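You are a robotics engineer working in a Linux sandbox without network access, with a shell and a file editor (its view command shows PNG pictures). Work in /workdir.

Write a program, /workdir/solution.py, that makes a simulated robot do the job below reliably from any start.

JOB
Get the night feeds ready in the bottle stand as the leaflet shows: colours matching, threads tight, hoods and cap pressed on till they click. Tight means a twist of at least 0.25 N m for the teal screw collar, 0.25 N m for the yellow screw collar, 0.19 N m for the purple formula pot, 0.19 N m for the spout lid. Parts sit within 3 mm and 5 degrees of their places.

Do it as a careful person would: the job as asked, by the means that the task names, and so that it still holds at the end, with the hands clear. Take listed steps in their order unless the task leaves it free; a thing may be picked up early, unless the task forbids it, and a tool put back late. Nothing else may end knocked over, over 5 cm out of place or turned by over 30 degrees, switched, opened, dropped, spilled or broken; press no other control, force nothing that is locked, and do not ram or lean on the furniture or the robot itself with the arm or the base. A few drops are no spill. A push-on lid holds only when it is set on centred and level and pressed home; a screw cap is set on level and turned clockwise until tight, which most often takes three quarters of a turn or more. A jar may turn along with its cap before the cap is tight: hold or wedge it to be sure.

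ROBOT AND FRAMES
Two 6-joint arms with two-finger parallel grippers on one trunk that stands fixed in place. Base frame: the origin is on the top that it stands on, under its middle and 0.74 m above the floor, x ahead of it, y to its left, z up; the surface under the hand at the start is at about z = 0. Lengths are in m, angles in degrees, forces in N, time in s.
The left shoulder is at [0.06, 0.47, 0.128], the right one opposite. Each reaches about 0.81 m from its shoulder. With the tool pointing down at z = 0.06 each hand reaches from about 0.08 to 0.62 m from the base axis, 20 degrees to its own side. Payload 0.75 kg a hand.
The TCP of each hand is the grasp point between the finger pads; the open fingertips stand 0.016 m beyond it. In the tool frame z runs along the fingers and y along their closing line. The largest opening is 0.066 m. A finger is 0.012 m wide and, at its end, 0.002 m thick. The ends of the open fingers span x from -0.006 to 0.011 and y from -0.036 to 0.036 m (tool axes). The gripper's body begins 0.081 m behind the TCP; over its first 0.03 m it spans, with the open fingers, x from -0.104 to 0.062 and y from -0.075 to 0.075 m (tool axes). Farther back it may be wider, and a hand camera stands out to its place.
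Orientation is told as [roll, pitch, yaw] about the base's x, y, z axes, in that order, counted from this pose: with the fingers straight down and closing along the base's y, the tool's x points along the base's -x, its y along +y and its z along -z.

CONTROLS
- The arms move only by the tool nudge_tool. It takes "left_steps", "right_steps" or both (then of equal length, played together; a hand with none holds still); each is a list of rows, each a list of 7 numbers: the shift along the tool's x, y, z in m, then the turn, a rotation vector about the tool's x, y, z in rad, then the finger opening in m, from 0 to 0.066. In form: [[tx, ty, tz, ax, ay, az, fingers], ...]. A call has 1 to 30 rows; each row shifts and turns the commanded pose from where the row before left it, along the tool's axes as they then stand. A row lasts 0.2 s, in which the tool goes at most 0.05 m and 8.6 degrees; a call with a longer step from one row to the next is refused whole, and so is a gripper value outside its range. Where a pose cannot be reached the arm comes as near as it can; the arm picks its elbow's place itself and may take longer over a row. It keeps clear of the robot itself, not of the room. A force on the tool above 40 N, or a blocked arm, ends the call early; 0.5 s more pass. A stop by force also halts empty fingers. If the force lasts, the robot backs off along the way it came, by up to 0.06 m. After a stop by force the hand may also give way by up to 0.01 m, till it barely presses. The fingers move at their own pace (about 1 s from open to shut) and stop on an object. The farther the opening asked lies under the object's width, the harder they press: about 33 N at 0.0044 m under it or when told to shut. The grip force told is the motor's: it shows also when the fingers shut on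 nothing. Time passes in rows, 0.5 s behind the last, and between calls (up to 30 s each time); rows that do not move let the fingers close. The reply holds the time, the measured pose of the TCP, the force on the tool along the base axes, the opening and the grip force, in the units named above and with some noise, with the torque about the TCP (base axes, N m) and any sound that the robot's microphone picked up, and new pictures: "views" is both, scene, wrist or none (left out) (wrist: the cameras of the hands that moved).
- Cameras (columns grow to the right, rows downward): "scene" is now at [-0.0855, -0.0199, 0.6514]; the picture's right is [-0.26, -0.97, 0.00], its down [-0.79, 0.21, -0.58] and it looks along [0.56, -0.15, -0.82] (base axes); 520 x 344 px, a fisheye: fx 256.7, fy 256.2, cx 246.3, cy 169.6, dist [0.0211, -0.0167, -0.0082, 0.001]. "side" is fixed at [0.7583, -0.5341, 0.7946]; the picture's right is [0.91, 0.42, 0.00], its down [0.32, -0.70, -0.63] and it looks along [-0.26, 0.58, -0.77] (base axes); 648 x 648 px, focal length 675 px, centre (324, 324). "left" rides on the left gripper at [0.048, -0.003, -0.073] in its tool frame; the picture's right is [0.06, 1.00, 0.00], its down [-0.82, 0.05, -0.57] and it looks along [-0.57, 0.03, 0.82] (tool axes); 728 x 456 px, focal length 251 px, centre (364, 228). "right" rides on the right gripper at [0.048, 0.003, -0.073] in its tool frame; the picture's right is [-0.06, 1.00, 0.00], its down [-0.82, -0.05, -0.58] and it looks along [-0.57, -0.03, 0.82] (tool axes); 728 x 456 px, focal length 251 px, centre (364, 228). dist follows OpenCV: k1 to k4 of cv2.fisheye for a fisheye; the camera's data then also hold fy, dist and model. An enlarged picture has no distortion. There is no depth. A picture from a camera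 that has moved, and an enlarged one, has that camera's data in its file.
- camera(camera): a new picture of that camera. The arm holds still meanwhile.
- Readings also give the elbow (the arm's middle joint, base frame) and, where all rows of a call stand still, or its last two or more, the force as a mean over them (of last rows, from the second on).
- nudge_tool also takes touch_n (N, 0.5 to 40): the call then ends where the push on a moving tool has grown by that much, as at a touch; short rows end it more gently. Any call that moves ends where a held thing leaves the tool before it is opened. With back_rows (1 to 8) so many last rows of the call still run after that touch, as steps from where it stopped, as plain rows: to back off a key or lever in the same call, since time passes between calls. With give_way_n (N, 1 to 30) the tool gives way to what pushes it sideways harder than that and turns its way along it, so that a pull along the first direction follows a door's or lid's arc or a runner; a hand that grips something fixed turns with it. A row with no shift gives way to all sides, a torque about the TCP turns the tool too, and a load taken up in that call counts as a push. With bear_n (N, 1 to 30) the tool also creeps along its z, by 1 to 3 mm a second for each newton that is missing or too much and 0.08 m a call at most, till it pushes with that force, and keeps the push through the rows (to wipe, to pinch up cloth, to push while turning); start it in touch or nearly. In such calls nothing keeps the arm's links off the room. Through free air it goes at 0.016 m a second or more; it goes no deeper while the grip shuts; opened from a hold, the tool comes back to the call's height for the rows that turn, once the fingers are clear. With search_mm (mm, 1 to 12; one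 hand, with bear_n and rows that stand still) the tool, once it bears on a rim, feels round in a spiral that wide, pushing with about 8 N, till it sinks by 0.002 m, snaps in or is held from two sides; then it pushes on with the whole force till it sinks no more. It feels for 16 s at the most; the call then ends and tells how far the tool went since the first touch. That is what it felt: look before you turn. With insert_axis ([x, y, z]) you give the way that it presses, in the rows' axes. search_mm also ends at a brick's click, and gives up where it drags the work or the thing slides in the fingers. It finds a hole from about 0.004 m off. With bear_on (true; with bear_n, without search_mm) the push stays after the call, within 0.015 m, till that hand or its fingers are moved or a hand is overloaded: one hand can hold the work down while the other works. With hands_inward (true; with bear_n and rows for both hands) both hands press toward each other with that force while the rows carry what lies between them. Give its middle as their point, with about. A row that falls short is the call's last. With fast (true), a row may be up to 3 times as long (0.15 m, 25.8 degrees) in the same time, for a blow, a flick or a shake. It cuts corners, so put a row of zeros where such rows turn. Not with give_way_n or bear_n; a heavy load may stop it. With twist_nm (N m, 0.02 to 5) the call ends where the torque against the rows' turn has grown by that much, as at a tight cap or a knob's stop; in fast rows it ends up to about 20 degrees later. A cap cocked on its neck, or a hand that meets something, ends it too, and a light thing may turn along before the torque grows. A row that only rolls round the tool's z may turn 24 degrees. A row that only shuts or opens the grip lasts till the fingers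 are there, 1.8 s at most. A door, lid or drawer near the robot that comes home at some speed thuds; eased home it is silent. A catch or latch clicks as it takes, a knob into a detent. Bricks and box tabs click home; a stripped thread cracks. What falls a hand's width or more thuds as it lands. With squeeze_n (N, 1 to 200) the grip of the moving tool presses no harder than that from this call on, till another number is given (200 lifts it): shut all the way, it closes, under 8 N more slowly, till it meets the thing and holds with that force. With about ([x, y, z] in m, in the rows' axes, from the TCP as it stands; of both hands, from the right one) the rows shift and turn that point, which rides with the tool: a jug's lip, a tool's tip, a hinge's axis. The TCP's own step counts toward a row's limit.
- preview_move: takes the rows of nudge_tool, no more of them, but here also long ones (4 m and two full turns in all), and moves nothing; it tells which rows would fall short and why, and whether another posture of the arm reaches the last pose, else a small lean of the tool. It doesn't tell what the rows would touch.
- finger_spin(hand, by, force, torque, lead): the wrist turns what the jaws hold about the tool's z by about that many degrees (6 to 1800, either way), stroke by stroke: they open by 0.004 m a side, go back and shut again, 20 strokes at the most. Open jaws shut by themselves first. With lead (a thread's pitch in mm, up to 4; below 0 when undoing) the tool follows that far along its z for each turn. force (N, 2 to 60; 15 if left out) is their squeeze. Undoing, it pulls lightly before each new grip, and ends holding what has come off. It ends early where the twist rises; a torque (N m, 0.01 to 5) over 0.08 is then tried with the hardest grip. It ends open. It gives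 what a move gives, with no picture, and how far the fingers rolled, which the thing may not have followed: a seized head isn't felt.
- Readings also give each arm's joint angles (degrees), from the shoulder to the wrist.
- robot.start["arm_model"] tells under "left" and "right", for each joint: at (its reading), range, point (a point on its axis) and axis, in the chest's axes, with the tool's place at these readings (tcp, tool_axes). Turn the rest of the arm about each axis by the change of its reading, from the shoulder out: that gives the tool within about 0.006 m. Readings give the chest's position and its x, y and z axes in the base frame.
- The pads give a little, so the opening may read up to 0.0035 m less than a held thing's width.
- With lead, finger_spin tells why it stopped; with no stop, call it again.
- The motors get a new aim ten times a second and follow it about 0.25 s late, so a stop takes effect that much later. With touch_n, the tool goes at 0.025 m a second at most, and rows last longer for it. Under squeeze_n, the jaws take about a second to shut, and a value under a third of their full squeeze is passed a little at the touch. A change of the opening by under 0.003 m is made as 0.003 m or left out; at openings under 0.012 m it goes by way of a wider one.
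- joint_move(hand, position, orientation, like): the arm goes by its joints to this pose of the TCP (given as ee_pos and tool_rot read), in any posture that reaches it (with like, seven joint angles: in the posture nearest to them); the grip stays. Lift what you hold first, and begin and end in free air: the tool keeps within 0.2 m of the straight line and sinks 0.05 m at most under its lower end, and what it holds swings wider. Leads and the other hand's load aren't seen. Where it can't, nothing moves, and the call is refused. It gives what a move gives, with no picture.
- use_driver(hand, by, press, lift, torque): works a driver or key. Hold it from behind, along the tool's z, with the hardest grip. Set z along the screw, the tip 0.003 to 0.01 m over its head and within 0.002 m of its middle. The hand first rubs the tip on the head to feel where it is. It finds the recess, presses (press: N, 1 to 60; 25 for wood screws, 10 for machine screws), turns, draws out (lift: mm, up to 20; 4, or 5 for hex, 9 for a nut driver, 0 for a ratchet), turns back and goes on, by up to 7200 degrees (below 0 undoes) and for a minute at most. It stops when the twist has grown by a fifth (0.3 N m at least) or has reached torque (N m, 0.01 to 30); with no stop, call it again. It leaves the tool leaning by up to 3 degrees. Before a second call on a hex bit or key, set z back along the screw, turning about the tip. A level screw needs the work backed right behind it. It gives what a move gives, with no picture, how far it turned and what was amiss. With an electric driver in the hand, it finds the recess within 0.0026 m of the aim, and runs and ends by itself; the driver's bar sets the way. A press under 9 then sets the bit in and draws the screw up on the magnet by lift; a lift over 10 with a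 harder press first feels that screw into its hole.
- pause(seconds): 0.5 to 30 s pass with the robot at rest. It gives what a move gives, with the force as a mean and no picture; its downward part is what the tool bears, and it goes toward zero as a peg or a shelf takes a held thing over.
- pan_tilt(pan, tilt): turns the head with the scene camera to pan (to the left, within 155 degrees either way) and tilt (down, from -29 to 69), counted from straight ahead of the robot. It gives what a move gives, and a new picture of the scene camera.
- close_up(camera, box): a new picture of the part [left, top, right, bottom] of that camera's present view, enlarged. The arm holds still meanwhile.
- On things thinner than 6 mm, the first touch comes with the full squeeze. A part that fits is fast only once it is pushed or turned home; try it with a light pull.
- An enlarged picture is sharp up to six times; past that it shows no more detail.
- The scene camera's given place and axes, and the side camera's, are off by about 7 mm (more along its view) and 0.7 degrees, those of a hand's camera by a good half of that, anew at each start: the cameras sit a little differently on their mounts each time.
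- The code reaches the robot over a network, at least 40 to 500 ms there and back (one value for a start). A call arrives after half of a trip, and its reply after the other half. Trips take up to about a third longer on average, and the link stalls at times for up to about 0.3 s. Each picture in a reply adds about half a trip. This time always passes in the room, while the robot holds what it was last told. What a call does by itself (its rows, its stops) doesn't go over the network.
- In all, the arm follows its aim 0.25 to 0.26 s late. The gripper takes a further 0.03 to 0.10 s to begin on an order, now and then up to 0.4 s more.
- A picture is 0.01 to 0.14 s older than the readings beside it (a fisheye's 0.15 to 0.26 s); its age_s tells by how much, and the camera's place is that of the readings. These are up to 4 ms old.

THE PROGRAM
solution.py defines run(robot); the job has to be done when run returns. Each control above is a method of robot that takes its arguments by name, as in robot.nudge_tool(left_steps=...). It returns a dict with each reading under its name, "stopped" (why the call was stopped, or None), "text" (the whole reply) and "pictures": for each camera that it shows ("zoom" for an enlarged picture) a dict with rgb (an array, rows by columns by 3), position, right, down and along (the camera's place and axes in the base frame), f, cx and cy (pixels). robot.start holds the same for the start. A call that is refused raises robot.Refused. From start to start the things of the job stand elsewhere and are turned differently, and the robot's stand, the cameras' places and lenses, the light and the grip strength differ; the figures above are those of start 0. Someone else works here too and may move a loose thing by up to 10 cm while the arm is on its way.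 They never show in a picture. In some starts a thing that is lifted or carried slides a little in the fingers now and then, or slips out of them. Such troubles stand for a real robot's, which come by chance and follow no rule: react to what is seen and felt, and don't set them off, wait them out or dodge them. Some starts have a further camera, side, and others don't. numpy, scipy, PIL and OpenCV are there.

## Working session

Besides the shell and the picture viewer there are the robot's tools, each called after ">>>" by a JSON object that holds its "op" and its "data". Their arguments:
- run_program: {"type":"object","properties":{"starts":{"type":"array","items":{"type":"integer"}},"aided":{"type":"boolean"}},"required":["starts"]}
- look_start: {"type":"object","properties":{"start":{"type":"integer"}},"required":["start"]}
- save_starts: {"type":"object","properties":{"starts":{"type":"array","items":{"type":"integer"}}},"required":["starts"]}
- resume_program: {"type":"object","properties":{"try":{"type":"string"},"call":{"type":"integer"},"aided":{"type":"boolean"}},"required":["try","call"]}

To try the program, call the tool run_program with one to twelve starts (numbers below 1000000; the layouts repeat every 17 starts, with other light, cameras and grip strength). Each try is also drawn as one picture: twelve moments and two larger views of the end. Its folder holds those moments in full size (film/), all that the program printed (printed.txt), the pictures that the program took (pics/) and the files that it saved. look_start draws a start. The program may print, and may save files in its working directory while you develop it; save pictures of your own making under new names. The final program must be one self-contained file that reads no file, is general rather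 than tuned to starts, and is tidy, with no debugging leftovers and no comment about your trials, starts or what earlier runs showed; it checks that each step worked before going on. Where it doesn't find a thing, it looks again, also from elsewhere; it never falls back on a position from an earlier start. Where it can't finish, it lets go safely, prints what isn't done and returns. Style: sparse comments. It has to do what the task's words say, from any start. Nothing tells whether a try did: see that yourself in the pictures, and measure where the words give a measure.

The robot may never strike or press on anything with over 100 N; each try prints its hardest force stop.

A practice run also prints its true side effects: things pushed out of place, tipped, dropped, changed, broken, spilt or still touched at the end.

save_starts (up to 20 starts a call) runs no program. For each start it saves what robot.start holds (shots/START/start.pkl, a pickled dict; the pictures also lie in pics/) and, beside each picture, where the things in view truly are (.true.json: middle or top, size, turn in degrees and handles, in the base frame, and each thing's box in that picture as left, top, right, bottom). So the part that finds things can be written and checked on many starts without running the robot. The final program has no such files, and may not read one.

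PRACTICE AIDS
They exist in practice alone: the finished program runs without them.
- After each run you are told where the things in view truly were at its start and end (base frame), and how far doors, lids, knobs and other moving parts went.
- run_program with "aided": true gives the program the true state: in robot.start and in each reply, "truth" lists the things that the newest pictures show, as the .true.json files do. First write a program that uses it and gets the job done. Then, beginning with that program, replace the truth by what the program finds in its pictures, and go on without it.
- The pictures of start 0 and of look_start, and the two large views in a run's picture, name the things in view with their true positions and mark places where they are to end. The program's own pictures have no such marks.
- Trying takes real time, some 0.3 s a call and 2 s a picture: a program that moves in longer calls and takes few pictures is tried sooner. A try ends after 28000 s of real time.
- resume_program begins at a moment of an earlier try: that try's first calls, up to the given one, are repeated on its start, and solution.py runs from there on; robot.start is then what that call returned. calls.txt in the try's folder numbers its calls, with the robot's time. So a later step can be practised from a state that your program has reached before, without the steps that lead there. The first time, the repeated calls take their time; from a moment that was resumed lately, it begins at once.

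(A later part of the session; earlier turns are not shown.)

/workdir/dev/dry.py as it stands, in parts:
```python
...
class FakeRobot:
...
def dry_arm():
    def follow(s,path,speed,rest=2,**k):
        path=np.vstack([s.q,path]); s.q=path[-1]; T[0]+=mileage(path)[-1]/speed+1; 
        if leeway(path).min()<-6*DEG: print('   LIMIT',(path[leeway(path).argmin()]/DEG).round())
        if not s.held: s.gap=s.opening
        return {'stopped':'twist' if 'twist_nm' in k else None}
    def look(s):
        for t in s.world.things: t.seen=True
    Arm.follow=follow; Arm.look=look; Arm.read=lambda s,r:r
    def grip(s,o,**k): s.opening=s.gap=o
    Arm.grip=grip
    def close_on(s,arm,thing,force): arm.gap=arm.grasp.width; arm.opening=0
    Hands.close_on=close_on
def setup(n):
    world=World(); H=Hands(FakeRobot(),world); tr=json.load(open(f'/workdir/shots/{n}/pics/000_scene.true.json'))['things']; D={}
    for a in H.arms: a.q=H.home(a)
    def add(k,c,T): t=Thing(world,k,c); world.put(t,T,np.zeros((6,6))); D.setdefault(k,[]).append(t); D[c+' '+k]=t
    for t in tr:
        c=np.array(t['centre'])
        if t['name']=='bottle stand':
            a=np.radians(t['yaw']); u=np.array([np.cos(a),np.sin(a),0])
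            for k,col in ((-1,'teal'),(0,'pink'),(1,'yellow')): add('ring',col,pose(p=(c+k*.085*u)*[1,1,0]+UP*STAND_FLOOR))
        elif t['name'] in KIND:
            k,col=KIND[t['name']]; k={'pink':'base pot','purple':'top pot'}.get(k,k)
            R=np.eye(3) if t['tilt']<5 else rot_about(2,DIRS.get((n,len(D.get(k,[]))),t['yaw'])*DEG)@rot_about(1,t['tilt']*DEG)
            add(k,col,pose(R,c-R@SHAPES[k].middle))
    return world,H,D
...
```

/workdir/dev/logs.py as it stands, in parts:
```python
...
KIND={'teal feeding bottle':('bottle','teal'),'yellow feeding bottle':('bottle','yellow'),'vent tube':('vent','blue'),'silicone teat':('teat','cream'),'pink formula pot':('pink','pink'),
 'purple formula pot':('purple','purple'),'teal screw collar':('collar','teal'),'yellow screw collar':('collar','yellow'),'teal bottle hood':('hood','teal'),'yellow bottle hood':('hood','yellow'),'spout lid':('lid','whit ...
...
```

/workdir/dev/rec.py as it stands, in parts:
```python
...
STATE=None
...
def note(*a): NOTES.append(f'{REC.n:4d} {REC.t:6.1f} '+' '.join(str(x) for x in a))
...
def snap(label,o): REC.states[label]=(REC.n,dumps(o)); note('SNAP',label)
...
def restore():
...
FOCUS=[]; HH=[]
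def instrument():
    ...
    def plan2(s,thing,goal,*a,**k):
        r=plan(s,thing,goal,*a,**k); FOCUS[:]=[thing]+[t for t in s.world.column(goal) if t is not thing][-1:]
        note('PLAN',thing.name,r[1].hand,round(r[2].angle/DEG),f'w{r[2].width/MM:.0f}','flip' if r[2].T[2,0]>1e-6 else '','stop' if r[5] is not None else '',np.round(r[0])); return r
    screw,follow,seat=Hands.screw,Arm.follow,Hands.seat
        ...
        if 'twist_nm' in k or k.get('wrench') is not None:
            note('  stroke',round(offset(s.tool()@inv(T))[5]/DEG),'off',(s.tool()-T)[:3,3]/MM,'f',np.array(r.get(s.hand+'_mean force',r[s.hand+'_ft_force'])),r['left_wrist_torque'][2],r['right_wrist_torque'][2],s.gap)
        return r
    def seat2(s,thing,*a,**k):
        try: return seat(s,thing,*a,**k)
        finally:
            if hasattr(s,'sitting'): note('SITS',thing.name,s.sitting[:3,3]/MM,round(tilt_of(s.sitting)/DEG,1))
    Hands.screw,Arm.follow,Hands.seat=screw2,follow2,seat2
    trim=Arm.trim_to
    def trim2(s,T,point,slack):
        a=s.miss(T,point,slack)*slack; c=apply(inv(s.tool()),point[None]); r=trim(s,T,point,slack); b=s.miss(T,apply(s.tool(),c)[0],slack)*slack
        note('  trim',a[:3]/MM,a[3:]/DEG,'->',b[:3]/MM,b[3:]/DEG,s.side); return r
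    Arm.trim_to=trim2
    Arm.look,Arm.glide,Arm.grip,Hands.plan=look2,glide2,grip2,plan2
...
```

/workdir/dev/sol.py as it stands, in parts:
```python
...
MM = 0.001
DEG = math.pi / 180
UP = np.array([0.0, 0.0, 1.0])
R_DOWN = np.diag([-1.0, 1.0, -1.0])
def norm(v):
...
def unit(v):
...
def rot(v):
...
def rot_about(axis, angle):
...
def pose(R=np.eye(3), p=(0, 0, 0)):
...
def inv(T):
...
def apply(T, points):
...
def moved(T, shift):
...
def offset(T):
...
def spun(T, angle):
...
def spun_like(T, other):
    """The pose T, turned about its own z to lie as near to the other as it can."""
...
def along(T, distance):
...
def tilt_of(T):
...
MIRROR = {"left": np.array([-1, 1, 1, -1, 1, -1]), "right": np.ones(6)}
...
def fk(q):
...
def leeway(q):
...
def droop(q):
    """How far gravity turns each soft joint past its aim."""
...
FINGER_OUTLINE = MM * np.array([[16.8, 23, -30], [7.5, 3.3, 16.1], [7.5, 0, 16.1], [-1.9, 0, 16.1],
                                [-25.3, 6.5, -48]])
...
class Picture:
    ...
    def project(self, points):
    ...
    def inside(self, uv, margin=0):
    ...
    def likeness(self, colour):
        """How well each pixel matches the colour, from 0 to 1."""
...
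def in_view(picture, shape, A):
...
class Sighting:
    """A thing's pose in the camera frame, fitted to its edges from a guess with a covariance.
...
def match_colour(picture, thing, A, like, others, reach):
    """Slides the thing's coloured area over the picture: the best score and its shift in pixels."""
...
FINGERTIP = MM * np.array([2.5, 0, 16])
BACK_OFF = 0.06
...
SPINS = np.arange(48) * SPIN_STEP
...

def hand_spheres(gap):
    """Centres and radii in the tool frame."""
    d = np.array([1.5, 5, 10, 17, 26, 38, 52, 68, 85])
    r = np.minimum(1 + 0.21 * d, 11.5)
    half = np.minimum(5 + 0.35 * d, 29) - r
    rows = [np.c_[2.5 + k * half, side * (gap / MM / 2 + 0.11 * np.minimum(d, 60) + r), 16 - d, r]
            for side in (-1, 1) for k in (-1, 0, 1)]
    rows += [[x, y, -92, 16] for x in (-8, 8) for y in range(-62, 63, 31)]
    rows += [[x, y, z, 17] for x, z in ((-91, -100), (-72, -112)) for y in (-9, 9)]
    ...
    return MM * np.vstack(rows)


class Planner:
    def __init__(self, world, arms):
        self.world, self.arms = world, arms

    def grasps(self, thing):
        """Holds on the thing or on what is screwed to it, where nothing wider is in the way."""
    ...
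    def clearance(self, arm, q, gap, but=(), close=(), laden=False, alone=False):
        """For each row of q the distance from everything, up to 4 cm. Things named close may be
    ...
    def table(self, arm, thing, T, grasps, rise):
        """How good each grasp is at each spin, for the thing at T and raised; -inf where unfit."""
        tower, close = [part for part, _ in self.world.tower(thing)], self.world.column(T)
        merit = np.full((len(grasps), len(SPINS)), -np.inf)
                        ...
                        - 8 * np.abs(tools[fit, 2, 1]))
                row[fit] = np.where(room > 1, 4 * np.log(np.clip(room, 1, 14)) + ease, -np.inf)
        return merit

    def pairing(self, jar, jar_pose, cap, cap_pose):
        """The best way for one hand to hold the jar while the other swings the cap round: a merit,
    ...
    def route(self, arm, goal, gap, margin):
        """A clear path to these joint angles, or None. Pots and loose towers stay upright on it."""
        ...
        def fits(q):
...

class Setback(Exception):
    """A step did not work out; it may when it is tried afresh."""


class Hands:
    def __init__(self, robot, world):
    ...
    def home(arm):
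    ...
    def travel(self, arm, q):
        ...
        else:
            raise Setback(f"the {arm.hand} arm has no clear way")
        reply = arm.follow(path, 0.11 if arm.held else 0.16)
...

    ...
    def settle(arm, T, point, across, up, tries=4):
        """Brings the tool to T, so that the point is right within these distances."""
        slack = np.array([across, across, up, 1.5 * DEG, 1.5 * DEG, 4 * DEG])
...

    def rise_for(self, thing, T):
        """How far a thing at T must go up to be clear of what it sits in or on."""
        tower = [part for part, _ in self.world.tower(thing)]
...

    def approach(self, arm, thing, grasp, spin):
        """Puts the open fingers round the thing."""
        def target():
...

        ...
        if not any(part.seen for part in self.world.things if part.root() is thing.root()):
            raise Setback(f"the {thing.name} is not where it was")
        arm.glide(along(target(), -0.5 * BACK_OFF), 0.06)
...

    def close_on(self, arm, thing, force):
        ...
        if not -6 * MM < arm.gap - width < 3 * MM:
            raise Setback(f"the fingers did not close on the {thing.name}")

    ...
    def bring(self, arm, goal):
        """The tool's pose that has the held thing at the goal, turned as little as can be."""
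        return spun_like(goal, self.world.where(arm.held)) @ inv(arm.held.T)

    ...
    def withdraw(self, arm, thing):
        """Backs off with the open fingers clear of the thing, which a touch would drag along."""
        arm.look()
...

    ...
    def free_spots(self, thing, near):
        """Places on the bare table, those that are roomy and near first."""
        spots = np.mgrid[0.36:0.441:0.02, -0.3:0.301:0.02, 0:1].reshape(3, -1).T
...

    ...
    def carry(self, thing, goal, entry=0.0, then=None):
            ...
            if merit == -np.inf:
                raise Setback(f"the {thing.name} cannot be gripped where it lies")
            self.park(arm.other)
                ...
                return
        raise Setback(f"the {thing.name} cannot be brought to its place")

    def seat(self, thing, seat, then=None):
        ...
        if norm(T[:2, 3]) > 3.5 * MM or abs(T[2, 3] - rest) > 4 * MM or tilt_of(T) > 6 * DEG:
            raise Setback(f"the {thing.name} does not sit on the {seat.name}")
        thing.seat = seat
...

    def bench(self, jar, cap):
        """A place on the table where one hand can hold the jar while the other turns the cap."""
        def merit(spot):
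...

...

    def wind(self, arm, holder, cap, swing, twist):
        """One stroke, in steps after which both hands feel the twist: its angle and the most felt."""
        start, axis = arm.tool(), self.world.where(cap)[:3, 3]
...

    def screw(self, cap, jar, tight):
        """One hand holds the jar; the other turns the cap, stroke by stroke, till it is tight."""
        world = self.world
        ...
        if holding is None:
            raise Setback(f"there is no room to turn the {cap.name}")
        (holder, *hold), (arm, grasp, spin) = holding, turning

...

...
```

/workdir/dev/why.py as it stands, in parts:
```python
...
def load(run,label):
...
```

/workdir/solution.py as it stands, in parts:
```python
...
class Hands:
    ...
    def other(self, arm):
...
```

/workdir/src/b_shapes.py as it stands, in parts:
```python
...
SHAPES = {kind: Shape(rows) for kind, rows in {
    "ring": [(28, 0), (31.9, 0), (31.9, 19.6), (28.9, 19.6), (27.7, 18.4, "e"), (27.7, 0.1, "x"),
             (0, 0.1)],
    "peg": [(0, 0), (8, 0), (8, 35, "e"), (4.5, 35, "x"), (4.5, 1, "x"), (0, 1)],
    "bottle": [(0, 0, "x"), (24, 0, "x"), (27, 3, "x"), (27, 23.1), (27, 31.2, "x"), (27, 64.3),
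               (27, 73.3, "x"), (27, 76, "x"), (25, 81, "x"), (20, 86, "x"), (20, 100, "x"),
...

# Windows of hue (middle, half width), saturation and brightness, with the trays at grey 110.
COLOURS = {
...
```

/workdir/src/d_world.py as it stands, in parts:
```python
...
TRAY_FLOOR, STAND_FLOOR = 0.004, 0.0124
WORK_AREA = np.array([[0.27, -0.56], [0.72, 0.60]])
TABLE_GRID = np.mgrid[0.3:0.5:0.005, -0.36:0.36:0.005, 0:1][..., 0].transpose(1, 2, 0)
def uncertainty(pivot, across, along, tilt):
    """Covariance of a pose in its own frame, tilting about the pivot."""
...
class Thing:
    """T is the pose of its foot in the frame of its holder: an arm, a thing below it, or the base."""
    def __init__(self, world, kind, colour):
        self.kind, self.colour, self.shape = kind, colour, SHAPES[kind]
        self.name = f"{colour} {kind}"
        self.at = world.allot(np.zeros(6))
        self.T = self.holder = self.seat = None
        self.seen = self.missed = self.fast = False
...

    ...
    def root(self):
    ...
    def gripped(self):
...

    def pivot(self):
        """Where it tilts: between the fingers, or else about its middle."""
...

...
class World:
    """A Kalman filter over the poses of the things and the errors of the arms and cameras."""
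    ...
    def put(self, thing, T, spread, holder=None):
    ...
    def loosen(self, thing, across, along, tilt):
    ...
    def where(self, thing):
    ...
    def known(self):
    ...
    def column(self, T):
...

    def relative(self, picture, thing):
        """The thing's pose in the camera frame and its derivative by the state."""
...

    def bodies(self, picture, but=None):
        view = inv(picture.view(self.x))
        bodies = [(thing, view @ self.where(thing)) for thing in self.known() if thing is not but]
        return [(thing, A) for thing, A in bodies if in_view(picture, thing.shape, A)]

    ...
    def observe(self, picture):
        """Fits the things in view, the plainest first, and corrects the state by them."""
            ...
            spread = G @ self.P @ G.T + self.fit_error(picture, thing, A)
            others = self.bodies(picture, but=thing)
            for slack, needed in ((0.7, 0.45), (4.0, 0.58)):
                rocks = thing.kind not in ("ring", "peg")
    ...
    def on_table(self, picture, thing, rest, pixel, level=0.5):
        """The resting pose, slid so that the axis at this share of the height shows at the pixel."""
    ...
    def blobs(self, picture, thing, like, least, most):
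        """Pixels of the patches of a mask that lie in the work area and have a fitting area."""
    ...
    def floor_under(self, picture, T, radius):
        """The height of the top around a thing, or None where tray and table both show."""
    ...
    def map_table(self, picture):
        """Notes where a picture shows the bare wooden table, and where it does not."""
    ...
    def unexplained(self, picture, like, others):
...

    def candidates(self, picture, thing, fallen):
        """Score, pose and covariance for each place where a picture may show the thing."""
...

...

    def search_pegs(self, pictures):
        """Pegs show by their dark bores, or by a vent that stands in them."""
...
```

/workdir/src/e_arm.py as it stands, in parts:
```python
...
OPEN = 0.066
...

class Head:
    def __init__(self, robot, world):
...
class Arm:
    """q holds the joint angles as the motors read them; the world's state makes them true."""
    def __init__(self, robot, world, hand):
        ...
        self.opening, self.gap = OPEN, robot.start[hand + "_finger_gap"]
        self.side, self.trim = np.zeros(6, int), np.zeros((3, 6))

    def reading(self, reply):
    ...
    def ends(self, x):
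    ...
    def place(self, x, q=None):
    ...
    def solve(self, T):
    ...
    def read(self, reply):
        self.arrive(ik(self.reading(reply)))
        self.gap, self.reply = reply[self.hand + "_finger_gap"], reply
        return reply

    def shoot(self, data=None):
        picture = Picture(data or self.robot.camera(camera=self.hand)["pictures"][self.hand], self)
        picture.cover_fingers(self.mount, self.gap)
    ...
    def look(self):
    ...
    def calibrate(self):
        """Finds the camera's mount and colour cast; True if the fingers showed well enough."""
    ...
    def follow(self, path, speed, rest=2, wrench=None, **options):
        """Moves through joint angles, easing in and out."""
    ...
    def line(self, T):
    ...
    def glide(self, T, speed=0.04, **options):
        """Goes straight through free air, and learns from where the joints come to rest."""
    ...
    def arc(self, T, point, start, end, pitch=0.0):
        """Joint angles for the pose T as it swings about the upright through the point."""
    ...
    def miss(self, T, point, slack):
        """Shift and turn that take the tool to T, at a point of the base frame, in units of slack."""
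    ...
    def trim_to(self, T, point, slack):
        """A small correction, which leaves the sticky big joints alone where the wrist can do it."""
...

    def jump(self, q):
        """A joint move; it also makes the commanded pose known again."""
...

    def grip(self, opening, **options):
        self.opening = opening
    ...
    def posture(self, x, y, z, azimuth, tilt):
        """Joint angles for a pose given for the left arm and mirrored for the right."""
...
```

```bash
cd /workdir && python - <<'E'
# shapes: seats table
p='src/b_shapes.py'; s=open(p).read()
s=s.replace('''# Windows of hue''','''# What each kind sits on, and the height of its foot over that one's (mm): where it may first
# touch, where it comes to rest, and where it is when screwed or pressed home.
SEATS = {kind: (below, touch * MM, rest * MM, home * MM) for kind, below, touch, rest, home in [
    ("bottle", "ring", 19.6, 0, 0), ("vent", "bottle", 38, 31.5, 31.5), ("teat", "vent", 81, 71, 71),
    ("collar", "bottle", 105, 94, 88), ("hood", "collar", 19, 12.3, 11.2),
    ("base pot", "ring", 19.6, 0, 0), ("top pot", "base pot", 42, 38, 34),
    ("lid", "top pot", 50, 46, 42), ("cap", "lid", 38, 27, 26)]}
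PITCH = 3 * MM

# Windows of hue''')
open(p,'w').write(s)

p='src/d_world.py'; s=open(p).read()
s=s.replace('''        self.name = f"{colour} {kind}"
''','''        self.name = f"{colour} {kind}"
        self.below, self.touch, self.rest, self.home = SEATS.get(kind, (None, 0, 0, 0))
''')
s=s.replace('''    def pivot(self):''','''    def fits(self, seat):
        return seat.kind == self.below and (seat.colour == self.colour or self.kind in UNMATCHED)

    def pivot(self):''')
s=s.replace('''WORK_AREA = np.array''','''UNMATCHED = ("vent", "teat", "top pot", "lid", "cap")
WORK_AREA = np.array''')
s=s.replace('''    def relative(self, picture, thing):''','''    def sits(self, thing, seat):
        T = inv(self.where(seat)) @ self.where(thing)
        return (norm(T[:2, 3]) < 4 * MM and tilt_of(T) < 6 * DEG
                and thing.home - 3.5 * MM < T[2, 3] < thing.rest + 3.5 * MM)

    def attach(self, thing, seat):
        """From now on the thing goes where its seat goes; a jar in its ring stays free."""
        thing.seat = seat
        if seat.kind != "ring":
            x, y, z = (inv(self.where(seat)) @ self.where(thing))[:3, 3]
            T = pose(p=(x / 3, y / 3, np.clip(z, thing.home - MM, thing.rest + MM)))
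            self.put(thing, T, uncertainty(np.zeros(3), 0.5 * MM, 0.5 * MM, 0.3 * DEG), seat)

    def detach(self, thing, doubt):
        spread = uncertainty(thing.shape.middle, doubt, doubt, 1.3 * DEG * doubt / MM)
        self.put(thing, self.where(thing), spread)
        thing.seat = None

    def relative(self, picture, thing):''')
s=s.replace('''    def bodies(self, picture, but=None):''','''    def bodies(self, picture, but=()):''').replace("if thing is not but]","if thing not in but]").replace('''            others = self.bodies(picture, but=thing)
''','''            others = self.bodies(picture, but=[thing])
''')
i=s.index('    def candidates('); j=s.index('    def search_pegs(')
s=s[:i]+'''    def on_top(self, picture, thing, like, others, fallen):
        """Poses on the table or a tray that fit the picture's patches of the thing's colour."""
        view, shape = inv(picture.view(self.x)), thing.shape
        for centre in self.blobs(picture, thing, like, 80, 12000):
            tried = []
            for rest in thing.rests(fallen):
                A = view @ self.on_table(picture, thing, rest, centre)
                if in_view(picture, shape, A):
                    score, shift = match_colour(picture, thing, A, like, others, 0.7 * shape.bound)
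                    tried.append((score, rest, centre + shift))
            for score, rest, pixel in sorted(tried, key=lambda t: -t[0])[:3]:
                T = self.on_table(picture, thing, rest, pixel)
                if tilt_of(T) > 20 * DEG:
                    yield score, T, uncertainty(shape.middle, 3 * MM, 3 * MM, 7 * DEG)
                    continue
                floor = STAND_FLOOR if thing.kind == "ring" else self.floor_under(picture, T, shape.radius)
                T = self.on_table(picture, thing, pose(p=UP * (2 * MM if floor is None else floor)), pixel)
                slack = 2 if floor is None or thing.kind == "vent" else 0.3
                yield score, T, uncertainty(shape.middle, 5 * MM, slack * MM, slack * DEG)

    def near_seats(self, picture, thing, like, others, fallen):
        """Poses of a thing that has gone astray: as before, or level or askew on a seat."""
        view, shape, poses = inv(picture.view(self.x)), thing.shape, [self.where(thing)]
        for seat in filter(thing.fits, self.known()):
            T = along(self.where(seat), thing.rest)
            poses += [T] + [along(T, 0.25 * shape.radius) @ pose(rot(15 * DEG * rot_about(2, a)[0]))
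                            for a in range(6 * fallen)]
        for T in poses:
            if in_view(picture, shape, view @ T):
                score, _ = match_colour(picture, thing, view @ T, like, others, 5 * MM)
                yield 1.1 * score, T, uncertainty(shape.middle, 3 * MM, 2 * MM, (5 if fallen else 2) * DEG)

    def candidates(self, picture, thing, fallen):
        """Score, pose and covariance for each place where a picture may show the thing."""
        C, others = picture.view(self.x), self.bodies(picture, but=[part for part, _ in self.tower(thing)])
        like = self.unexplained(picture, picture.likeness(thing.colour), others)
        for source in (self.on_top,) if thing.T is None else (self.on_top, self.near_seats):
            for score, T, spread in source(picture, thing, like, others, fallen):
                if score > 0.3:
                    sighting = Sighting(picture, thing, inv(C) @ T, spread, others)
                    whole = picture.inside(picture.project(apply(sighting.A, thing.shape.skin))).mean()
                    yield math.sqrt(score * sighting.support) * whole, C @ sighting.A, spread

    def astray(self):
        return [thing for thing in self.things if thing.kind != "peg" and not thing.fast
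                and (thing.T is None or thing.missed)]

    def search(self, pictures, fallen, needed):
        """Places the things gone astray that the pictures show, the surest first."""
        wanted, found = self.astray(), {}
        while wanted:
            for thing in wanted:
                if thing not in found:
                    found[thing] = max([c for p in pictures for c in self.candidates(p, thing, fallen)],
                                       key=lambda c: c[0], default=(0, pose(), None))
            thing = max(wanted, key=lambda t: found[t][0])
            score, T, spread = found[thing]
            if score < needed:
                break
            thing.score = score
            change = inv(T) @ self.where(thing) if thing.T is not None else None
            if change is not None and norm(change[:3, 3]) < 4 * MM and tilt_of(change) < 5 * DEG:
                self.loosen(thing, MM, MM, DEG)
                thing.missed = False
            else:
                self.put(thing, T, spread + uncertainty(thing.shape.middle, 0.01, 0, 0))
                thing.seat = None
            wanted.remove(thing)
            found = {other: best for other, best in found.items() if other.colour != thing.colour
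                     and other.T is None and norm(best[1][:3, 3] - T[:3, 3]) > 0.12}

    def find(self, pictures):
        """Brings the whole state up to date with the pictures, and notes what sits on what."""
        for picture in pictures:
            self.observe(picture)
        for fallen, needed in ((False, 0.7), (True, 0.7), (False, 0.5), (True, 0.55)):
            before = self.astray()
            self.search(pictures, fallen, needed)
            for picture in pictures if self.astray() != before else []:
                self.observe(picture)
        self.search_pegs(pictures)
        for picture in pictures:
            self.observe(picture)
        for thing in self.known():
            if thing.holder is None and not thing.missed:
                thing.seat = None
                for seat in filter(thing.fits, self.known()):
                    if self.sits(thing, seat):
                        self.attach(thing, seat)

'''+s[j:]
open(p,'w').write(s)

p='src/e_arm.py'; s=open(p).read()
s=s.replace('''class Head:''','''class Setback(Exception):
    """A step did not work out; it may when it is tried afresh."""


class Head:''')
s=s.replace('''                break
        return reply

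    def aim_for''','''                if "left the tool" in reply["stopped"] and self.held:
                    self.lose()
                raise Setback(f"the {self.hand} arm {reply['stopped'].split(';')[0]}")
        return reply

    def lose(self):
        thing, self.held = self.held, None
        self.world.detach(thing, 4 * MM)
        thing.missed = True

    def aim_for''')
s=s.replace('''        self.gap, self.reply = reply[self.hand + "_finger_gap"], reply
''','''        self.gap, self.reply = reply[self.hand + "_finger_gap"], reply
        self.clicked |= any(sound in str(reply.get("heard")) for sound in ("snap", "click"))
''').replace('''        self.side, self.trim = np.zeros(6, int), np.zeros((3, 6))
''','''        self.side, self.trim, self.clicked = np.zeros(6, int), np.zeros((3, 6)), False
''')
i=s.index('    def jump('); j=s.index('    def grip(')
s=s[:i]+'''    def resync(self):
        """A joint move to where the arm is, which makes the commanded pose known again."""
        T = fk(self.q - droop(self.q))
        rpy = Rotation.from_matrix(T[:3, :3] @ R_DOWN).as_euler("xyz", degrees=True)
        try:
            self.read(self.robot.joint_move(
                hand=self.hand, position=(T[:3, 3] + self.shoulder).tolist(), orientation=rpy.tolist(),
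                like=np.insert(self.q * MIRROR[self.hand] / DEG, 2, 0).tolist()))
        except self.robot.Refused:
            return
        self.aim, self.side, self.adrift = T, np.zeros(6, int), bool(self.reply["stopped"])

'''+s[j:]
open(p,'w').write(s)

p='src/f_plan.py'; s=open(p).read()
s=s.replace('''def hand_spheres(gap):''','''class Poke(Grasp):
    """Shut fingers whose lower tip is at this height on the thing's axis."""

    def __init__(self, height, angle):
        super().__init__(0, 0, angle, 0)
        self.T, self.opening = moved(self.T, UP * height - apply(self.T, FINGER_OUTLINE[2:3])[0]), 0.0


def hand_spheres(gap):''')
s=s.replace('''        self.world, self.arms = world, arms
''','''        self.world, self.arms = world, arms
        self.whim, self.dice = 0.0, np.random.default_rng(0)
''').replace('''        """How good each grasp is at each spin, for the thing at T and raised; -inf where unfit."""''','''        """How good each grasp is at each spin, for the thing at T and raised; -inf where unfit.
        After a setback some whim is added, so that the next attempt differs."""''').replace('''ease, -np.inf)
        return merit
''','''ease, -np.inf)
        return merit + self.whim * self.dice.normal(size=(len(grasps), 1))
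''')
open(p,'w').write(s)
E
cat > src/g_hands.py <<'E'


# ---------------------------------------------------------------- handling

SQUEEZE = {"teat": 3, "vent": 15}
HARDEST = 200
BENCH = np.array([0.39, 0.01, 0.0])

# Left arm poses (x, y, z, azimuth, tilt) from which its camera overlooks its half of the table.
HOME = (0.36, 0.55, 0.28, 15, 10)
LOOKOUTS = [(0.37, 0.34, 0.22, -22, 0), (0.45, 0.20, 0.24, -50, 30), (0.44, 0.10, 0.26, -70, 25),
            (0.52, 0.32, 0.22, -10, 20)]


class Hands:
    def __init__(self, robot, world):
        self.world, self.head = world, Head(robot, world)
        self.arms = [Arm(robot, world, hand) for hand in ("left", "right")]
        self.arms[0].other, self.arms[1].other = self.arms[::-1]
        self.planner = Planner(world, self.arms)

    def travel(self, arm, q):
        if arm.adrift:
            arm.resync()
        gap = arm.gap if arm.held else max(arm.gap, arm.opening)
        for margin in (0.022, 0.013, 0.006):
            path = self.planner.route(arm, q, gap, margin)
            if path is not None:
                return arm.follow(path, 0.11 if arm.held else 0.16)
        raise Setback(f"the {arm.hand} arm has no clear way")

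    def park(self, arm):
        if np.abs(arm.q - arm.posture(*HOME)).max() > 5 * DEG:
            self.travel(arm, arm.posture(*HOME))

    def wake(self):
        """Clears the head's view, finds the things and fits the arms' errors to them."""
        for arm in self.arms:
            arm.follow([arm.posture(*HOME)], 0.2, rest=0)
            arm.resync()
        self.survey()
        for arm in self.arms:
            calibrated = False
            for i, lookout in enumerate(LOOKOUTS):
                if i < 2 or not calibrated:
                    self.travel(arm, arm.posture(*lookout))
                    calibrated = calibrated or arm.calibrate()
                    self.world.find([arm.shoot()])
            self.park(arm)

    def survey(self):
        pictures = self.head.survey()
        self.world.find(pictures)
        for picture in pictures:
            self.world.map_table(picture)

    def look_round(self, wanted):
        """Looks from the head, and then from the hands for as long as a wanted thing is astray."""
        for arm in self.arms:
            self.park(arm)
        self.survey()
        for arm in self.arms[::-1]:
            for lookout in LOOKOUTS:
                if set(wanted) & set(self.world.astray()):
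                    self.travel(arm, arm.posture(*lookout))
                    self.world.find([arm.shoot()])
            self.park(arm)

    @staticmethod
    def settle(arm, T, point, across, up, tries=4):
        """Brings the tool to T, so that the point is right within these distances."""
        slack = np.array([across, across, up, 1.5 * DEG, 1.5 * DEG, 4 * DEG])
        carried = apply(inv(arm.tool()), point[None])
        for _ in range(tries):
            point = apply(arm.tool(), carried)[0]
            if norm(arm.miss(T, point, slack)) < 1.2:
                break
            arm.trim_to(T, point, 0.6 * slack)

    def rise_for(self, thing, T):
        """How far a thing at T must go up to be clear of what it sits in or on."""
        tower = [part for part, _ in self.world.tower(thing)]
        tops = [self.world.where(t)[2, 3] + t.shape.height for t in self.world.column(T) if t not in tower]
        return max(max(tops, default=0) - T[2, 3] + 0.012, 0.03)

    def in_sight(self, thing):
        return any(part.seen for part, _ in self.world.tower(thing.root()))

    def approach(self, arm, thing, grasp, spin):
        """Puts the open fingers round the thing."""
        def target():
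            return spun(self.world.where(thing), spin) @ grasp.T

        arm.opening, arm.grasp = grasp.opening, grasp
        self.travel(arm, arm.solve(along(target(), -BACK_OFF)))
        arm.look()
        if not self.in_sight(thing):
            thing.root().missed = True
            raise Setback(f"the {thing.name} is not where it was")
        arm.glide(along(target(), -0.5 * BACK_OFF), 0.06)
        arm.look()
        if not self.in_sight(thing) and thing.missed:
            raise Setback(f"the {thing.name} has been moved")
        self.settle(arm, along(target(), -0.5 * BACK_OFF), arm.tool()[:3, 3], 2.5 * MM, 4 * MM, 2)
        arm.glide(target())
        arm.look()
        self.settle(arm, target(), arm.tool()[:3, 3], 1.5 * MM, 1.3 * MM)

    @staticmethod
    def close_on(arm, thing, force):
        width = arm.grasp.width
        arm.grip(0.0 if force == HARDEST else max(width - 9 * MM, 0), squeeze_n=force)
        if not max(width - 6 * MM, width / 2) < arm.gap < width + 3 * MM:
            raise Setback(f"the fingers did not close on the {thing.name}")

    def off_centre(self, arm, thing):
        """How far the thing's axis lies from the middle between the fingers, in the tool frame."""
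        T = inv(arm.tool()) @ self.world.where(thing)
        return (T[:3, 3] + T[:3, 2] * ((FINGERTIP - T[:3, 3]) @ T[:3, 2])) * [0, 1, 0]

    def take(self, arm, thing, force):
        self.close_on(arm, thing, force)
        T = moved(inv(arm.tool()) @ self.world.where(thing), -self.off_centre(arm, thing))
        self.world.put(thing, T, 0, arm)
        self.world.loosen(thing, 0.5 * MM, 0.5 * MM, 1.5 * DEG)
        arm.held, thing.seat = thing, None

    def pick(self, arm, thing, grasp, spin):
        rise = self.rise_for(thing, self.world.where(thing))
        self.approach(arm, thing, grasp, spin)
        self.take(arm, thing, SQUEEZE.get(thing.kind, 25))
        arm.glide(moved(arm.tool(), UP * rise), 0.05)
        self.check_hold(arm)

    def check_hold(self, arm):
        """Sees that the thing is still in the fingers, and how far it has slid in them."""
        thing = arm.held
        self.world.loosen(thing, 0.3 * MM, 0.3 * MM, 0.7 * DEG)
        picture = arm.look()
        if arm.gap < max(arm.grasp.width - 7 * MM, arm.grasp.width / 2):
            arm.lose()
            raise Setback(f"the {thing.name} slipped out")
        if not self.in_sight(thing):
            self.world.loosen(thing, 3 * MM, 4 * MM, 8 * DEG)
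            self.world.observe(picture)

    def bring(self, arm, goal):
        """The tool's pose that has the held thing at the goal, turned as little as can be."""
        return spun_like(goal, self.world.where(arm.held)) @ inv(arm.held.T)

    def let_go(self, arm):
        thing, arm.held = arm.held, None
        self.world.detach(thing, 1.5 * MM)
        arm.grip(arm.grasp.opening)

    def withdraw(self, arm, thing):
        """Backs off with the open fingers clear of the thing, which a touch would drag along."""
        arm.look()
        centred = arm.tool() @ pose(p=np.clip(self.off_centre(arm, thing), -6 * MM, 6 * MM))
        self.settle(arm, centred, arm.tool()[:3, 3], (arm.gap - arm.grasp.width) / 5, 5 * MM, 2)
        arm.glide(along(centred, -BACK_OFF), 0.06)
        arm.look()

    def lower(self, arm, spin, place):
        """Carries the held thing over its place, a seat or a pose on the table, and sets it down."""
        thing, world = arm.held, self.world
        seated = isinstance(place, Thing)

        def goal(height=0.0):
            return moved(self.goal(thing, place), UP * height)

        def settle(height, across, up, tries=4):
            self.settle(arm, self.bring(arm, goal(height)), world.where(thing)[:3, 3], across, up, tries)

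        def short():
            return world.where(thing)[2, 3] - goal()[2, 3]

        rise = self.rise_for(thing, goal())
        tool = spun(goal(rise), spin) @ arm.grasp.T
        self.travel(arm, arm.solve(spun_like(goal(rise), tool @ thing.T) @ inv(thing.T)))
        self.check_hold(arm)
        if seated and place.root().missed and not any(other.seen for other in world.column(goal())
                                                      if not other.gripped()):
            raise Setback(f"the {place.name} is not where it was")
        settle(rise, 2.5 * MM, 3 * MM)
        entry = seated * (thing.touch - thing.rest) + 6 * MM
        for _ in range(3):
            arm.glide(self.bring(arm, goal(entry)))
            self.check_hold(arm)
            settle(entry, 0.8 * MM, 3 * MM)
            arm.glide(self.bring(arm, goal(-2 * MM)), 0.025)
            self.check_hold(arm)
            if short() > 1.5 * MM:
                arm.follow([arm.solve(self.bring(arm, goal()))], 0.025, wrench=np.r_[-3 * UP, 0, 0, 0])
                self.check_hold(arm)
            if short() < 3 * MM:
                return
        raise Setback(f"the {thing.name} does not go down")

    def goal(self, thing, place):
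        return along(self.world.where(place), thing.rest) if isinstance(place, Thing) else place

    def free_spots(self, thing, near):
        """Places on the bare table, those that are roomy and near first."""
        spots = np.mgrid[0.36:0.441:0.02, -0.3:0.301:0.02, 0:1].reshape(3, -1).T
        disc = np.mgrid[-0.05:0.051:0.005, -0.05:0.051:0.005, 0:1].reshape(3, -1).T
        disc = disc[norm(disc) < (thing.shape.bound if thing.kind == "vent" else thing.shape.radius) + 8 * MM]
        bare = self.world.bare(spots[:, None] + disc).mean(1)
        others = np.array([self.world.where(t)[:3, 3] for t in self.world.known() if t.root() is not thing])
        room = np.minimum(cdist(spots[:, :2], others[:, :2]).min(1), 0.13)
        return spots[np.argsort(5 * norm(spots - near) - 2 * bare - 10 * room)]

    def stops(self, thing, side):
        """Poses for setting the thing down: first where both arms reach, then more to one side."""
        for near in (BENCH, BENCH + [0, math.copysign(0.2, side), 0]):
            spot = self.free_spots(thing, near)[0] - UP * TRAY_FLOOR
            yield [moved(rest, spot - [1, 1, 0] * (rest[:3, :3] @ thing.shape.middle))
                   for rest in thing.rests(False)[thing.kind == "vent"::2]]

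    def plan(self, thing, place):
        """The first leg on the way to the place: merit, arm, grasp, spins, and where it ends."""
        grasps, T = self.planner.grasps(thing), self.world.where(thing)

        def tables(T):
            return [self.planner.table(arm, thing, T, grasps, self.rise_for(thing, T)) for arm in self.arms]

        def legs(firsts, lasts):
            for arm, first, last in zip(self.arms, firsts, lasts):
                merit = np.minimum(first.max(1), last.max(1)) + 0.3 * (first.max(1) + last.max(1))
                merit += [grasp.merit for grasp in grasps]
                i = merit.argmax()
                yield merit[i], arm, grasps[i], SPINS[first[i].argmax()], SPINS[last[i].argmax()]

        picks, places = tables(T), tables(self.goal(thing, place))
        plans = [leg + (place,) for leg in legs(picks, places)]
        for rests in self.stops(thing, T[1, 3]):
            for rest in rests if max(plan[0] for plan in plans) < 11 else []:
                stops = tables(rest)
                onward = max(leg[0] for leg in legs(stops, places))
                plans += [(0.8 * min(leg[0], onward) + 0.1 * (leg[0] + onward) - 4,) + leg[1:] + (rest,)
                          for leg in legs(picks, stops)]
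        return max(plans, key=lambda plan: plan[0])

    def set_down(self, arm, spin, place):
        thing = arm.held
        self.lower(arm, spin, place)
        self.let_go(arm)
        self.withdraw(arm, thing)

    def carry(self, thing, place):
        """Takes the thing to its place, by way of the table if need be."""
        for _ in range(4):
            merit, arm, grasp, first, last, end = self.plan(thing, place)
            if merit == -np.inf:
                raise Setback(f"the {thing.name} cannot be gripped where it lies")
            self.park(arm.other)
            self.pick(arm, thing, grasp, first)
            self.set_down(arm, last, end)
            if end is place:
                return
        raise Setback(f"the {thing.name} cannot be brought to its place")

    def seat(self, thing, seat):
        self.carry(thing, seat)
        self.sitting = inv(self.world.where(seat)) @ self.world.where(thing)
        if thing.missed and not self.in_sight(thing) or not self.world.sits(thing, seat):
            self.world.loosen(thing, 2 * MM, 2 * MM, 4 * DEG)
            raise Setback(f"the {thing.name} does not sit on the {seat.name}")
        self.world.attach(thing, seat)

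    def bench(self, jar, cap):
        """A place on the table where one hand can hold the jar while the other turns the cap."""
        def merit(spot):
            return self.planner.pairing(jar, pose(p=spot), cap, pose(p=spot + UP * cap.rest))[0]

        return pose(p=max(self.free_spots(jar, BENCH)[:6], key=merit))

    def wind(self, arm, holder, cap, swing, twist):
        """One stroke, in steps after which both hands feel the twist: its angle and the most felt."""
        start, axis = arm.tool(), self.world.where(cap)[:3, 3]
        angle, felt, strained = 0.0, 0.0, 0
        while angle < swing - DEG and felt < twist and strained < 5:
            step = min(15 * DEG if felt < 0.17 else 4 * DEG, swing - angle)
            holder.read(arm.follow(arm.arc(start, axis, -angle, -angle - step, PITCH), 0.1, rest=1,
                                   wrench=np.r_[-4 * UP, 0, 0, 0]))
            now = min(arm.twist(axis), -holder.twist(axis))
            angle, felt, strained = angle + step, max(felt, now), strained + (now > 0.2)
        arm.follow([arm.q], 0.03)
        return -offset(arm.tool() @ inv(start))[5], felt

    def screw(self, cap, jar, tight):
        """One hand holds the jar; the other turns the cap, stroke by stroke, till it is tight."""
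        world, twist = self.world, tight + 0.13
        _, holding, turning, swing = self.planner.pairing(jar, world.where(jar), cap, world.where(cap))
        if holding is None:
            raise Setback(f"there is no room to turn the {cap.name}")
        (holder, *hold), (arm, grasp, spin) = holding, turning
        heading = spun_like(pose(), spun(world.where(cap), spin))

        def target():
            return moved(heading, world.where(cap)[:3, 3]) @ grasp.T

        self.park(arm)
        self.approach(holder, jar, *hold)
        self.take(holder, jar, HARDEST)
        holder.follow([holder.q], 0.03, wrench=np.r_[-3 * UP, 0, 0, 0])
        holder.look()
        self.approach(arm, cap, grasp, spin)
        total = 0.0
        while True:
            self.close_on(arm, cap, HARDEST)
            turned, felt = self.wind(arm, holder, cap, swing, twist)
            holder.read(arm.grip(OPEN))
            total += turned
            cap.T = pose(p=UP * max(cap.T[2, 3] - PITCH * turned / math.tau, cap.home))
            world.loosen(cap, 0, 0.7 * MM, 0)
            if felt >= twist or total > 1200 * DEG:
                break
            holder.read(arm.follow(arm.arc(target(), world.where(cap)[:3, 3], -turned, 0), 0.14))
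            arm.look()
            self.settle(arm, target(), arm.tool()[:3, 3], 1.8 * MM, 1.6 * MM, 3)
        self.withdraw(arm, cap)
        self.let_go(holder)
        self.withdraw(holder, jar)
        if felt < twist or cap.T[2, 3] > cap.home + 2 * MM:
            raise Setback(f"the {cap.name} does not screw home")
        for part, _ in world.tower(jar)[1:]:
            part.fast = True

    def press(self, cap):
        """Presses a cap down with the shut fingers, harder and harder, till it clicks."""
        pokes = [Poke(cap.shape.height + 5 * MM, angle * DEG) for angle in range(20, 56, 5)]
        merits = np.array([self.planner.table(arm, cap, self.world.where(cap), pokes, 0) for arm in self.arms])
        merits += np.array([poke.merit for poke in pokes])[:, None]
        if merits.max() == -np.inf:
            raise Setback(f"there is no room to press the {cap.name}")
        i, j, k = np.unravel_index(merits.argmax(), merits.shape)
        arm, cap.fast = self.arms[i], any(arm.clicked for arm in self.arms)
        if cap.fast:
            return
        self.park(arm.other)
        self.approach(arm, cap, pokes[j], SPINS[k])
        over = spun(self.world.where(cap), SPINS[k]) @ pokes[j].T
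        for force in (4, 10, 16, 22, 28, 33):
            if not arm.clicked:
                arm.follow(arm.line(moved(over, -UP * 6 * MM)), 0.02, rest=3, wrench=np.r_[-force * UP, 0, 0, 0])
        cap.fast = arm.clicked
        arm.follow([arm.q], 0.03)
        arm.glide(moved(over, UP * 0.02))
        self.world.loosen(cap, 0, MM, 0)
        arm.look()
        if not cap.fast:
            raise Setback(f"the {cap.name} does not click")

    def back_away(self, arm):
        """Takes the hand, with what it holds, the clearest short way out of where it is."""
        T, gap = arm.tool(), max(arm.gap, arm.opening)
        ways = [arm.line(moved(T, BACK_OFF * unit(up * UP - back * T[:3, 2])))
                for back, up in ([(0, 1)] if arm.held else [(1, 0), (1, 0.5), (0, 1)])]
        ways = [way for way in ways if leeway(way).min() > -6 * DEG]
        if ways and self.planner.clearance(arm, arm.q[None], gap, laden=bool(arm.held))[0] < 0.025:
            arm.follow(max(ways, key=lambda way: self.planner.clearance(arm, way, gap).mean()), 0.04)

    def free_hands(self):
        """Leaves both hands empty: what one holds in the air is first set down on the table."""
        for arm in sorted(self.arms, key=lambda arm: arm.held is not None):
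            thing = arm.held
            if thing and self.world.where(thing)[2, 3] > 3 * MM:
                self.back_away(arm)
                options = [(self.planner.table(arm, thing, rest, [arm.grasp], 0.03)[0], rest)
                           for rests in self.stops(thing, arm.sign) for rest in rests]
                merits, rest = max(options, key=lambda option: option[0].max())
                self.lower(arm, SPINS[merits.argmax()], rest)
            if thing:
                self.let_go(arm)
                self.withdraw(arm, thing)
            elif arm.grasp and arm.gap < arm.grasp.opening - 3 * MM:
                arm.grip(arm.grasp.opening)
            self.back_away(arm)
E
cat > src/h_job.py <<'E'


# ---------------------------------------------------------------- the job

PARTS = {"ring": "teal pink yellow", "bottle": "teal yellow", "vent": "blue blue", "teat": "cream cream",
         "collar": "teal yellow", "hood": "teal yellow", "base pot": "pink", "top pot": "purple",
         "lid": "white", "cap": "orange", "peg": "grey grey"}
TIGHT = {"collar": 0.25, "top pot": 0.19, "lid": 0.19}
ATTEMPTS = 5

# Two hands have no room at the rings, so each jar is screwed together on the table in front.
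STEPS = [("teal", "start"), ("yellow", "start"), ("teal", "vent"), ("yellow", "vent"),
         ("teal", "teat"), ("yellow", "teat"), ("yellow", "collar"), ("yellow", "ring"),
         ("teal", "collar"), ("teal", "ring"), ("teal", "hood"), ("yellow", "hood"),
         ("pink", "top pot"), ("pink", "lid"), ("pink", "ring"), ("pink", "cap")]


class Job:
    def __init__(self, robot):
        self.world = World()
        self.hands = Hands(robot, self.world)
        things = [Thing(self.world, kind, colour) for kind, colours in PARTS.items() for colour in colours.split()]
        self.jars = {thing.colour: thing for thing in things if thing.below == "ring"}
        self.started, self.benches, self.failures = set(), {}, dict.fromkeys(STEPS, 0)

    def part(self, jar, kind):
        """The part of this kind that sits on the jar."""
        return next((part for part, _ in self.world.tower(jar) if part.kind == kind), None)

    def options(self, jar, kind):
        """The things that could serve as this part of the jar."""
        if self.part(jar, kind):
            return [self.part(jar, kind)]
        return [thing for thing in self.world.things if thing.kind == kind and thing.holder is None
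                and (thing.colour == jar.colour or kind in UNMATCHED)]

    def done(self, colour, kind):
        jar = self.jars[colour]
        if kind in ("start", "ring"):
            return jar.seat is not None or kind == "start" and jar in self.started
        part = self.part(jar, kind)
        return part is not None and (part.fast or kind in ("vent", "teat"))

    def next_step(self):
        """The first step that is still to do, leaving out jars where one has been given up."""
        given_up = set()
        for step in STEPS:
            if step[0] not in given_up and not self.done(*step):
                if self.failures[step] < ATTEMPTS:
                    return step
                given_up.add(step[0])
        return None

    def needs(self, colour, kind):
        jar = self.jars[colour]
        return [jar] + self.options(jar, "ring" if kind == "start" else kind)

    def to_bench(self, jar, cap):
        T, spot = self.world.where(jar), self.benches.get(jar)
        if spot is None or norm((T - spot)[:3, 3]) > 0.015 or tilt_of(T) > 10 * DEG:
            self.benches[jar] = self.hands.bench(jar, cap)
            self.hands.carry(jar, self.benches[jar])

    def choose(self, parts, seat):
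        """Of two like parts the one to use now, so that the other is also easy to fit."""
        seats = [other for other in self.world.known() if parts[0].fits(other) and other is not seat
                 and other.root().below == "ring" and not self.part(other, parts[0].kind)]

        def merit(part):
            pairs = [(part, seat)] + list(zip([other for other in parts if other is not part], seats))
            return sum(weight * max(self.hands.plan(*pair)[0], -20) for weight, pair in zip((1.2, 1), pairs))

        return max(parts, key=merit) if len(parts) > 1 else parts[0]

    def do(self, colour, kind):
        jar, *options = self.needs(colour, kind)
        found = [thing for thing in options if thing.T is not None]
        if jar.T is None or not found:
            raise Setback(f"the {(options[0] if jar.T is not None else jar).name} is not in sight")
        if kind in ("start", "ring"):
            self.hands.seat(jar, found[0])
            self.started.add(jar)
            return
        if kind in TIGHT:
            self.to_bench(jar, found[0])
        elif kind in ("vent", "teat"):
            self.to_bench(self.jars["yellow"], self.options(self.jars["yellow"], "collar")[0])
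        if not self.part(jar, kind):
            seat = self.part(jar, found[0].below)
            for arm in self.hands.arms:
                arm.clicked = False
            self.hands.seat(self.choose([thing for thing in found if not thing.missed] or found, seat), seat)
        if kind in TIGHT:
            self.hands.screw(self.part(jar, kind), jar, TIGHT[kind])
        elif kind in ("hood", "cap"):
            self.hands.press(self.part(jar, kind))

    def recover(self, wanted):
        for _ in range(ATTEMPTS):
            try:
                self.hands.free_hands()
                return self.hands.look_round(wanted)
            except Setback as setback:
                print(f"While starting afresh, {setback}.")

    def work(self):
        self.hands.wake()
        while step := self.next_step():
            self.hands.planner.whim = 0.7 * self.failures[step]
            wanted = self.needs(*step)
            try:
                self.do(*step)
            except Setback as setback:
                print(f"{setback}; looking again.".capitalize())
                self.failures[step] += 1
                self.recover(wanted)
            if self.next_step() is None:
                self.recover([])

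    def report(self):
        undone = [f"{kind} for the {self.jars[colour].name}" for colour, kind in STEPS
                  if kind != "start" and not self.done(colour, kind)]
        print("Not done: " + ", ".join(undone) + "." if undone else "The night feeds are ready.")


def run(robot):
    job = Job(robot)
    job.work()
    job.report()
E
cat > dev/m.py <<'E'
def main(robot):
    do,wake,recover=Job.do,Hands.wake,Job.recover
    def do2(s,*step):
        snap(f"{step[0]}-{step[1].replace(' ','')}-{s.failures[step]}",s)
        try: do(s,*step)
        except Setback as e: note('SETBACK',step,e); raise
    def rec2(s,w):
        snap(f'rec{REC.n}',s); recover(s,w)
        note('RECOVERED astray',[t.name for t in s.world.astray()],'seats',[(t.name,t.seat.name) for t in s.world.known() if t.seat and not t.fast]); note('   ',report(s.world,[t for t in w if t.T is not None]))
    Job.do,Job.recover=do2,rec2
    if STATE:
        job=restore(); Hands.wake=lambda s:None
        for t in job.world.things: t.below,t.touch,t.rest,t.home=SEATS.get(t.kind,(None,0,0,0))
        if FIRST: FIRST(job)
    else: job=Job(robot)
    job.work(); job.report()
FIRST=None
E
python - <<'E'
s=open('/workdir/dev/rec.py').read()
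s=s.replace("""r=plan(s,thing,goal,*a,**k); FOCUS[:]=[thing]+[t for t in s.world.column(goal) if t is not thing][-1:]""","""r=plan(s,thing,goal,*a,**k); FOCUS[:]=[thing]+([goal] if isinstance(goal,Thing) else [])""").replace("'stop' if r[5] is not None else ''","'stop' if r[5] is not goal else ''")
s=s.replace("""    trim=Arm.trim_to
""","""    trim=Arm.trim_to; press=Hands.press
    def press2(s,cap): FOCUS[:]=[cap,cap.root()]; note('PRESS',cap.name); return press(s,cap)
    Hands.press=press2
""").replace("""        try: return seat(s,thing,*a,**k)
""","""        s.__dict__.pop('sitting',0)
        try: return seat(s,thing,*a,**k)
""")
open('/workdir/dev/rec.py','w').write(s)
s=open('/workdir/dev/dry.py').read()
i=s.index('def setup')
s=s[:i]+'''def setup(n,dirs=None):
    job=Job(FakeRobot()); world,H=job.world,job.hands; tr=json.load(open(f'/workdir/shots/{n}/pics/000_scene.true.json'))['things']; D={}
    for a in H.arms: a.q=a.posture(*HOME); a.adrift=False
    def add(k,c,T):
        t=[t for t in world.things if (t.kind,t.colour)==(k,c) and t.T is None][0]; world.put(t,T,np.zeros((6,6))); D.setdefault(k,[]).append(t); D[c+' '+k]=t
    for t in tr:
        c=np.array(t['centre'])
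        if t['name']=='bottle stand':
            a=np.radians(t['yaw']); u=np.array([np.cos(a),np.sin(a),0])
            for k,col in ((-1,'teal'),(0,'pink'),(1,'yellow')): add('ring',col,pose(p=(c+k*.085*u)*[1,1,0]+UP*STAND_FLOOR))
        elif t['name'] in KIND:
            k,col=KIND[t['name']]; k={'pink':'base pot','purple':'top pot'}.get(k,k)
            R=np.eye(3) if t['tilt']<5 else rot_about(2,(t['yaw'] if dirs is None else dirs)*DEG)@rot_about(1,t['tilt']*DEG)
            add(k,col,pose(R,c-R@SHAPES[k].middle))
    return job,H,D
def verbose():
    pick,screw,press=Hands.pick,Hands.screw,Hands.press; plan=Hands.plan; last=[0]
    def p(s,thing,place): last[0]=plan(s,thing,place); return last[0]
    def pk(s,arm,thing,g,spin):
        r=last[0]; print(f"{thing.name.split()[-1]}:{r[1].hand[0]}{r[2].angle/DEG:.0f}w{r[2].width/MM:.0f}{'F' if r[2].T[2,0]>1e-6 else ''}({r[0]:.0f})",end=' ',flush=True); pick(s,arm,thing,g,spin)
    def sc(s,cap,jar,tw):
        r=s.planner.pairing(jar,s.world.where(jar),cap,s.world.where(cap)); print('[',*[f'{x[0].hand[0]}{x[1].angle/DEG:.0f}' for x in r[1:3] if x],round(r[3]/DEG),f'({r[0]:.0f})]',end=' '); screw(s,cap,jar,tw)
    Hands.plan,Hands.pick,Hands.screw=p,pk,sc
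if __name__=='__main__':
    dry_arm(); verbose()
    for n in map(int,sys.argv[1:]):
        job,H,D=setup(n); T[0]=0; print('\\n==',n); t0=time.time(); job.work(); job.report(); print('time',round(T[0]),round(time.time()-t0))
'''
s=s.replace("""        return {'stopped':'twist' if 'twist_nm' in k else None}""","""        if k.get('wrench') is not None and k['wrench'][2]<-15: s.clicked=True
        return {'stopped':None}""").replace("    Hands.close_on=close_on\n","""    Hands.close_on=close_on; Hands.wake=Hands.survey=lambda s:None
    def twist(s,p):
        low=[t for t in s.world.things if t.kind in TIGHT and t.holder and not t.fast and t.T[2,3]<t.home+.1*MM]
        return (-1 if s.held else 1)*bool(low)
    Arm.twist=twist
""")
open('/workdir/dev/dry.py','w').write(s)
E
dev/build.sh m.py; cd dev; (python dry.py 0 > d1.txt 2>&1 & python dry.py 8 > d2.txt 2>&1; wait); cat d1.txt d2.txt
```

```text
2018 solution.py

== 0
bottle:r30w40(24) bottle:r30w40(20) bottle:l35w40(25) bottle:l35w40(25) vent:r35w23(24) vent:r110w8(8) vent:r75w23(18) teat:r25w31(21) teat:r25w31(22) collar:l30w55(20) [ l60 r35 90 (32)] bottle:l35w54(24) bottle:r35w54(22) collar:l30w55(20) [ r70 l35 112 (32)] bottle:r35w55(24) hood:l45w56(13) hood:l35w56(22) pot:r30w54(23) pot:l25w54(23) [ r60 l30 90 (26)] lid:l30w21(24) [ r60 l35 90 (32)] pot:l40w21(21) cap:l25w28(19) The night feeds are ready.
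time 878 100

== 8
bottle:r35w40(24) bottle:r30w40(20) bottle:l35w40(25) bottle:l35w40(25) vent:r50w8(14) vent:r100w8(6) vent:r35w23(22) teat:r30w31(21) teat:r25w31(22) collar:l30w55(20) [ l60 r35 90 (32)] bottle:l35w54(24) bottle:r35w54(22) collar:l30w55(20) [ r70 l35 112 (32)] bottle:r35w55(24) hood:l45w56(15) hood:l35w56(22) pot:r30w54(23) pot:l25w54(23) [ r60 l30 90 (26)] lid:l30w21(24) [ r60 l35 90 (32)] pot:l45w21(21) cap:l25w28(19) The night feeds are ready.
time 882 99
```

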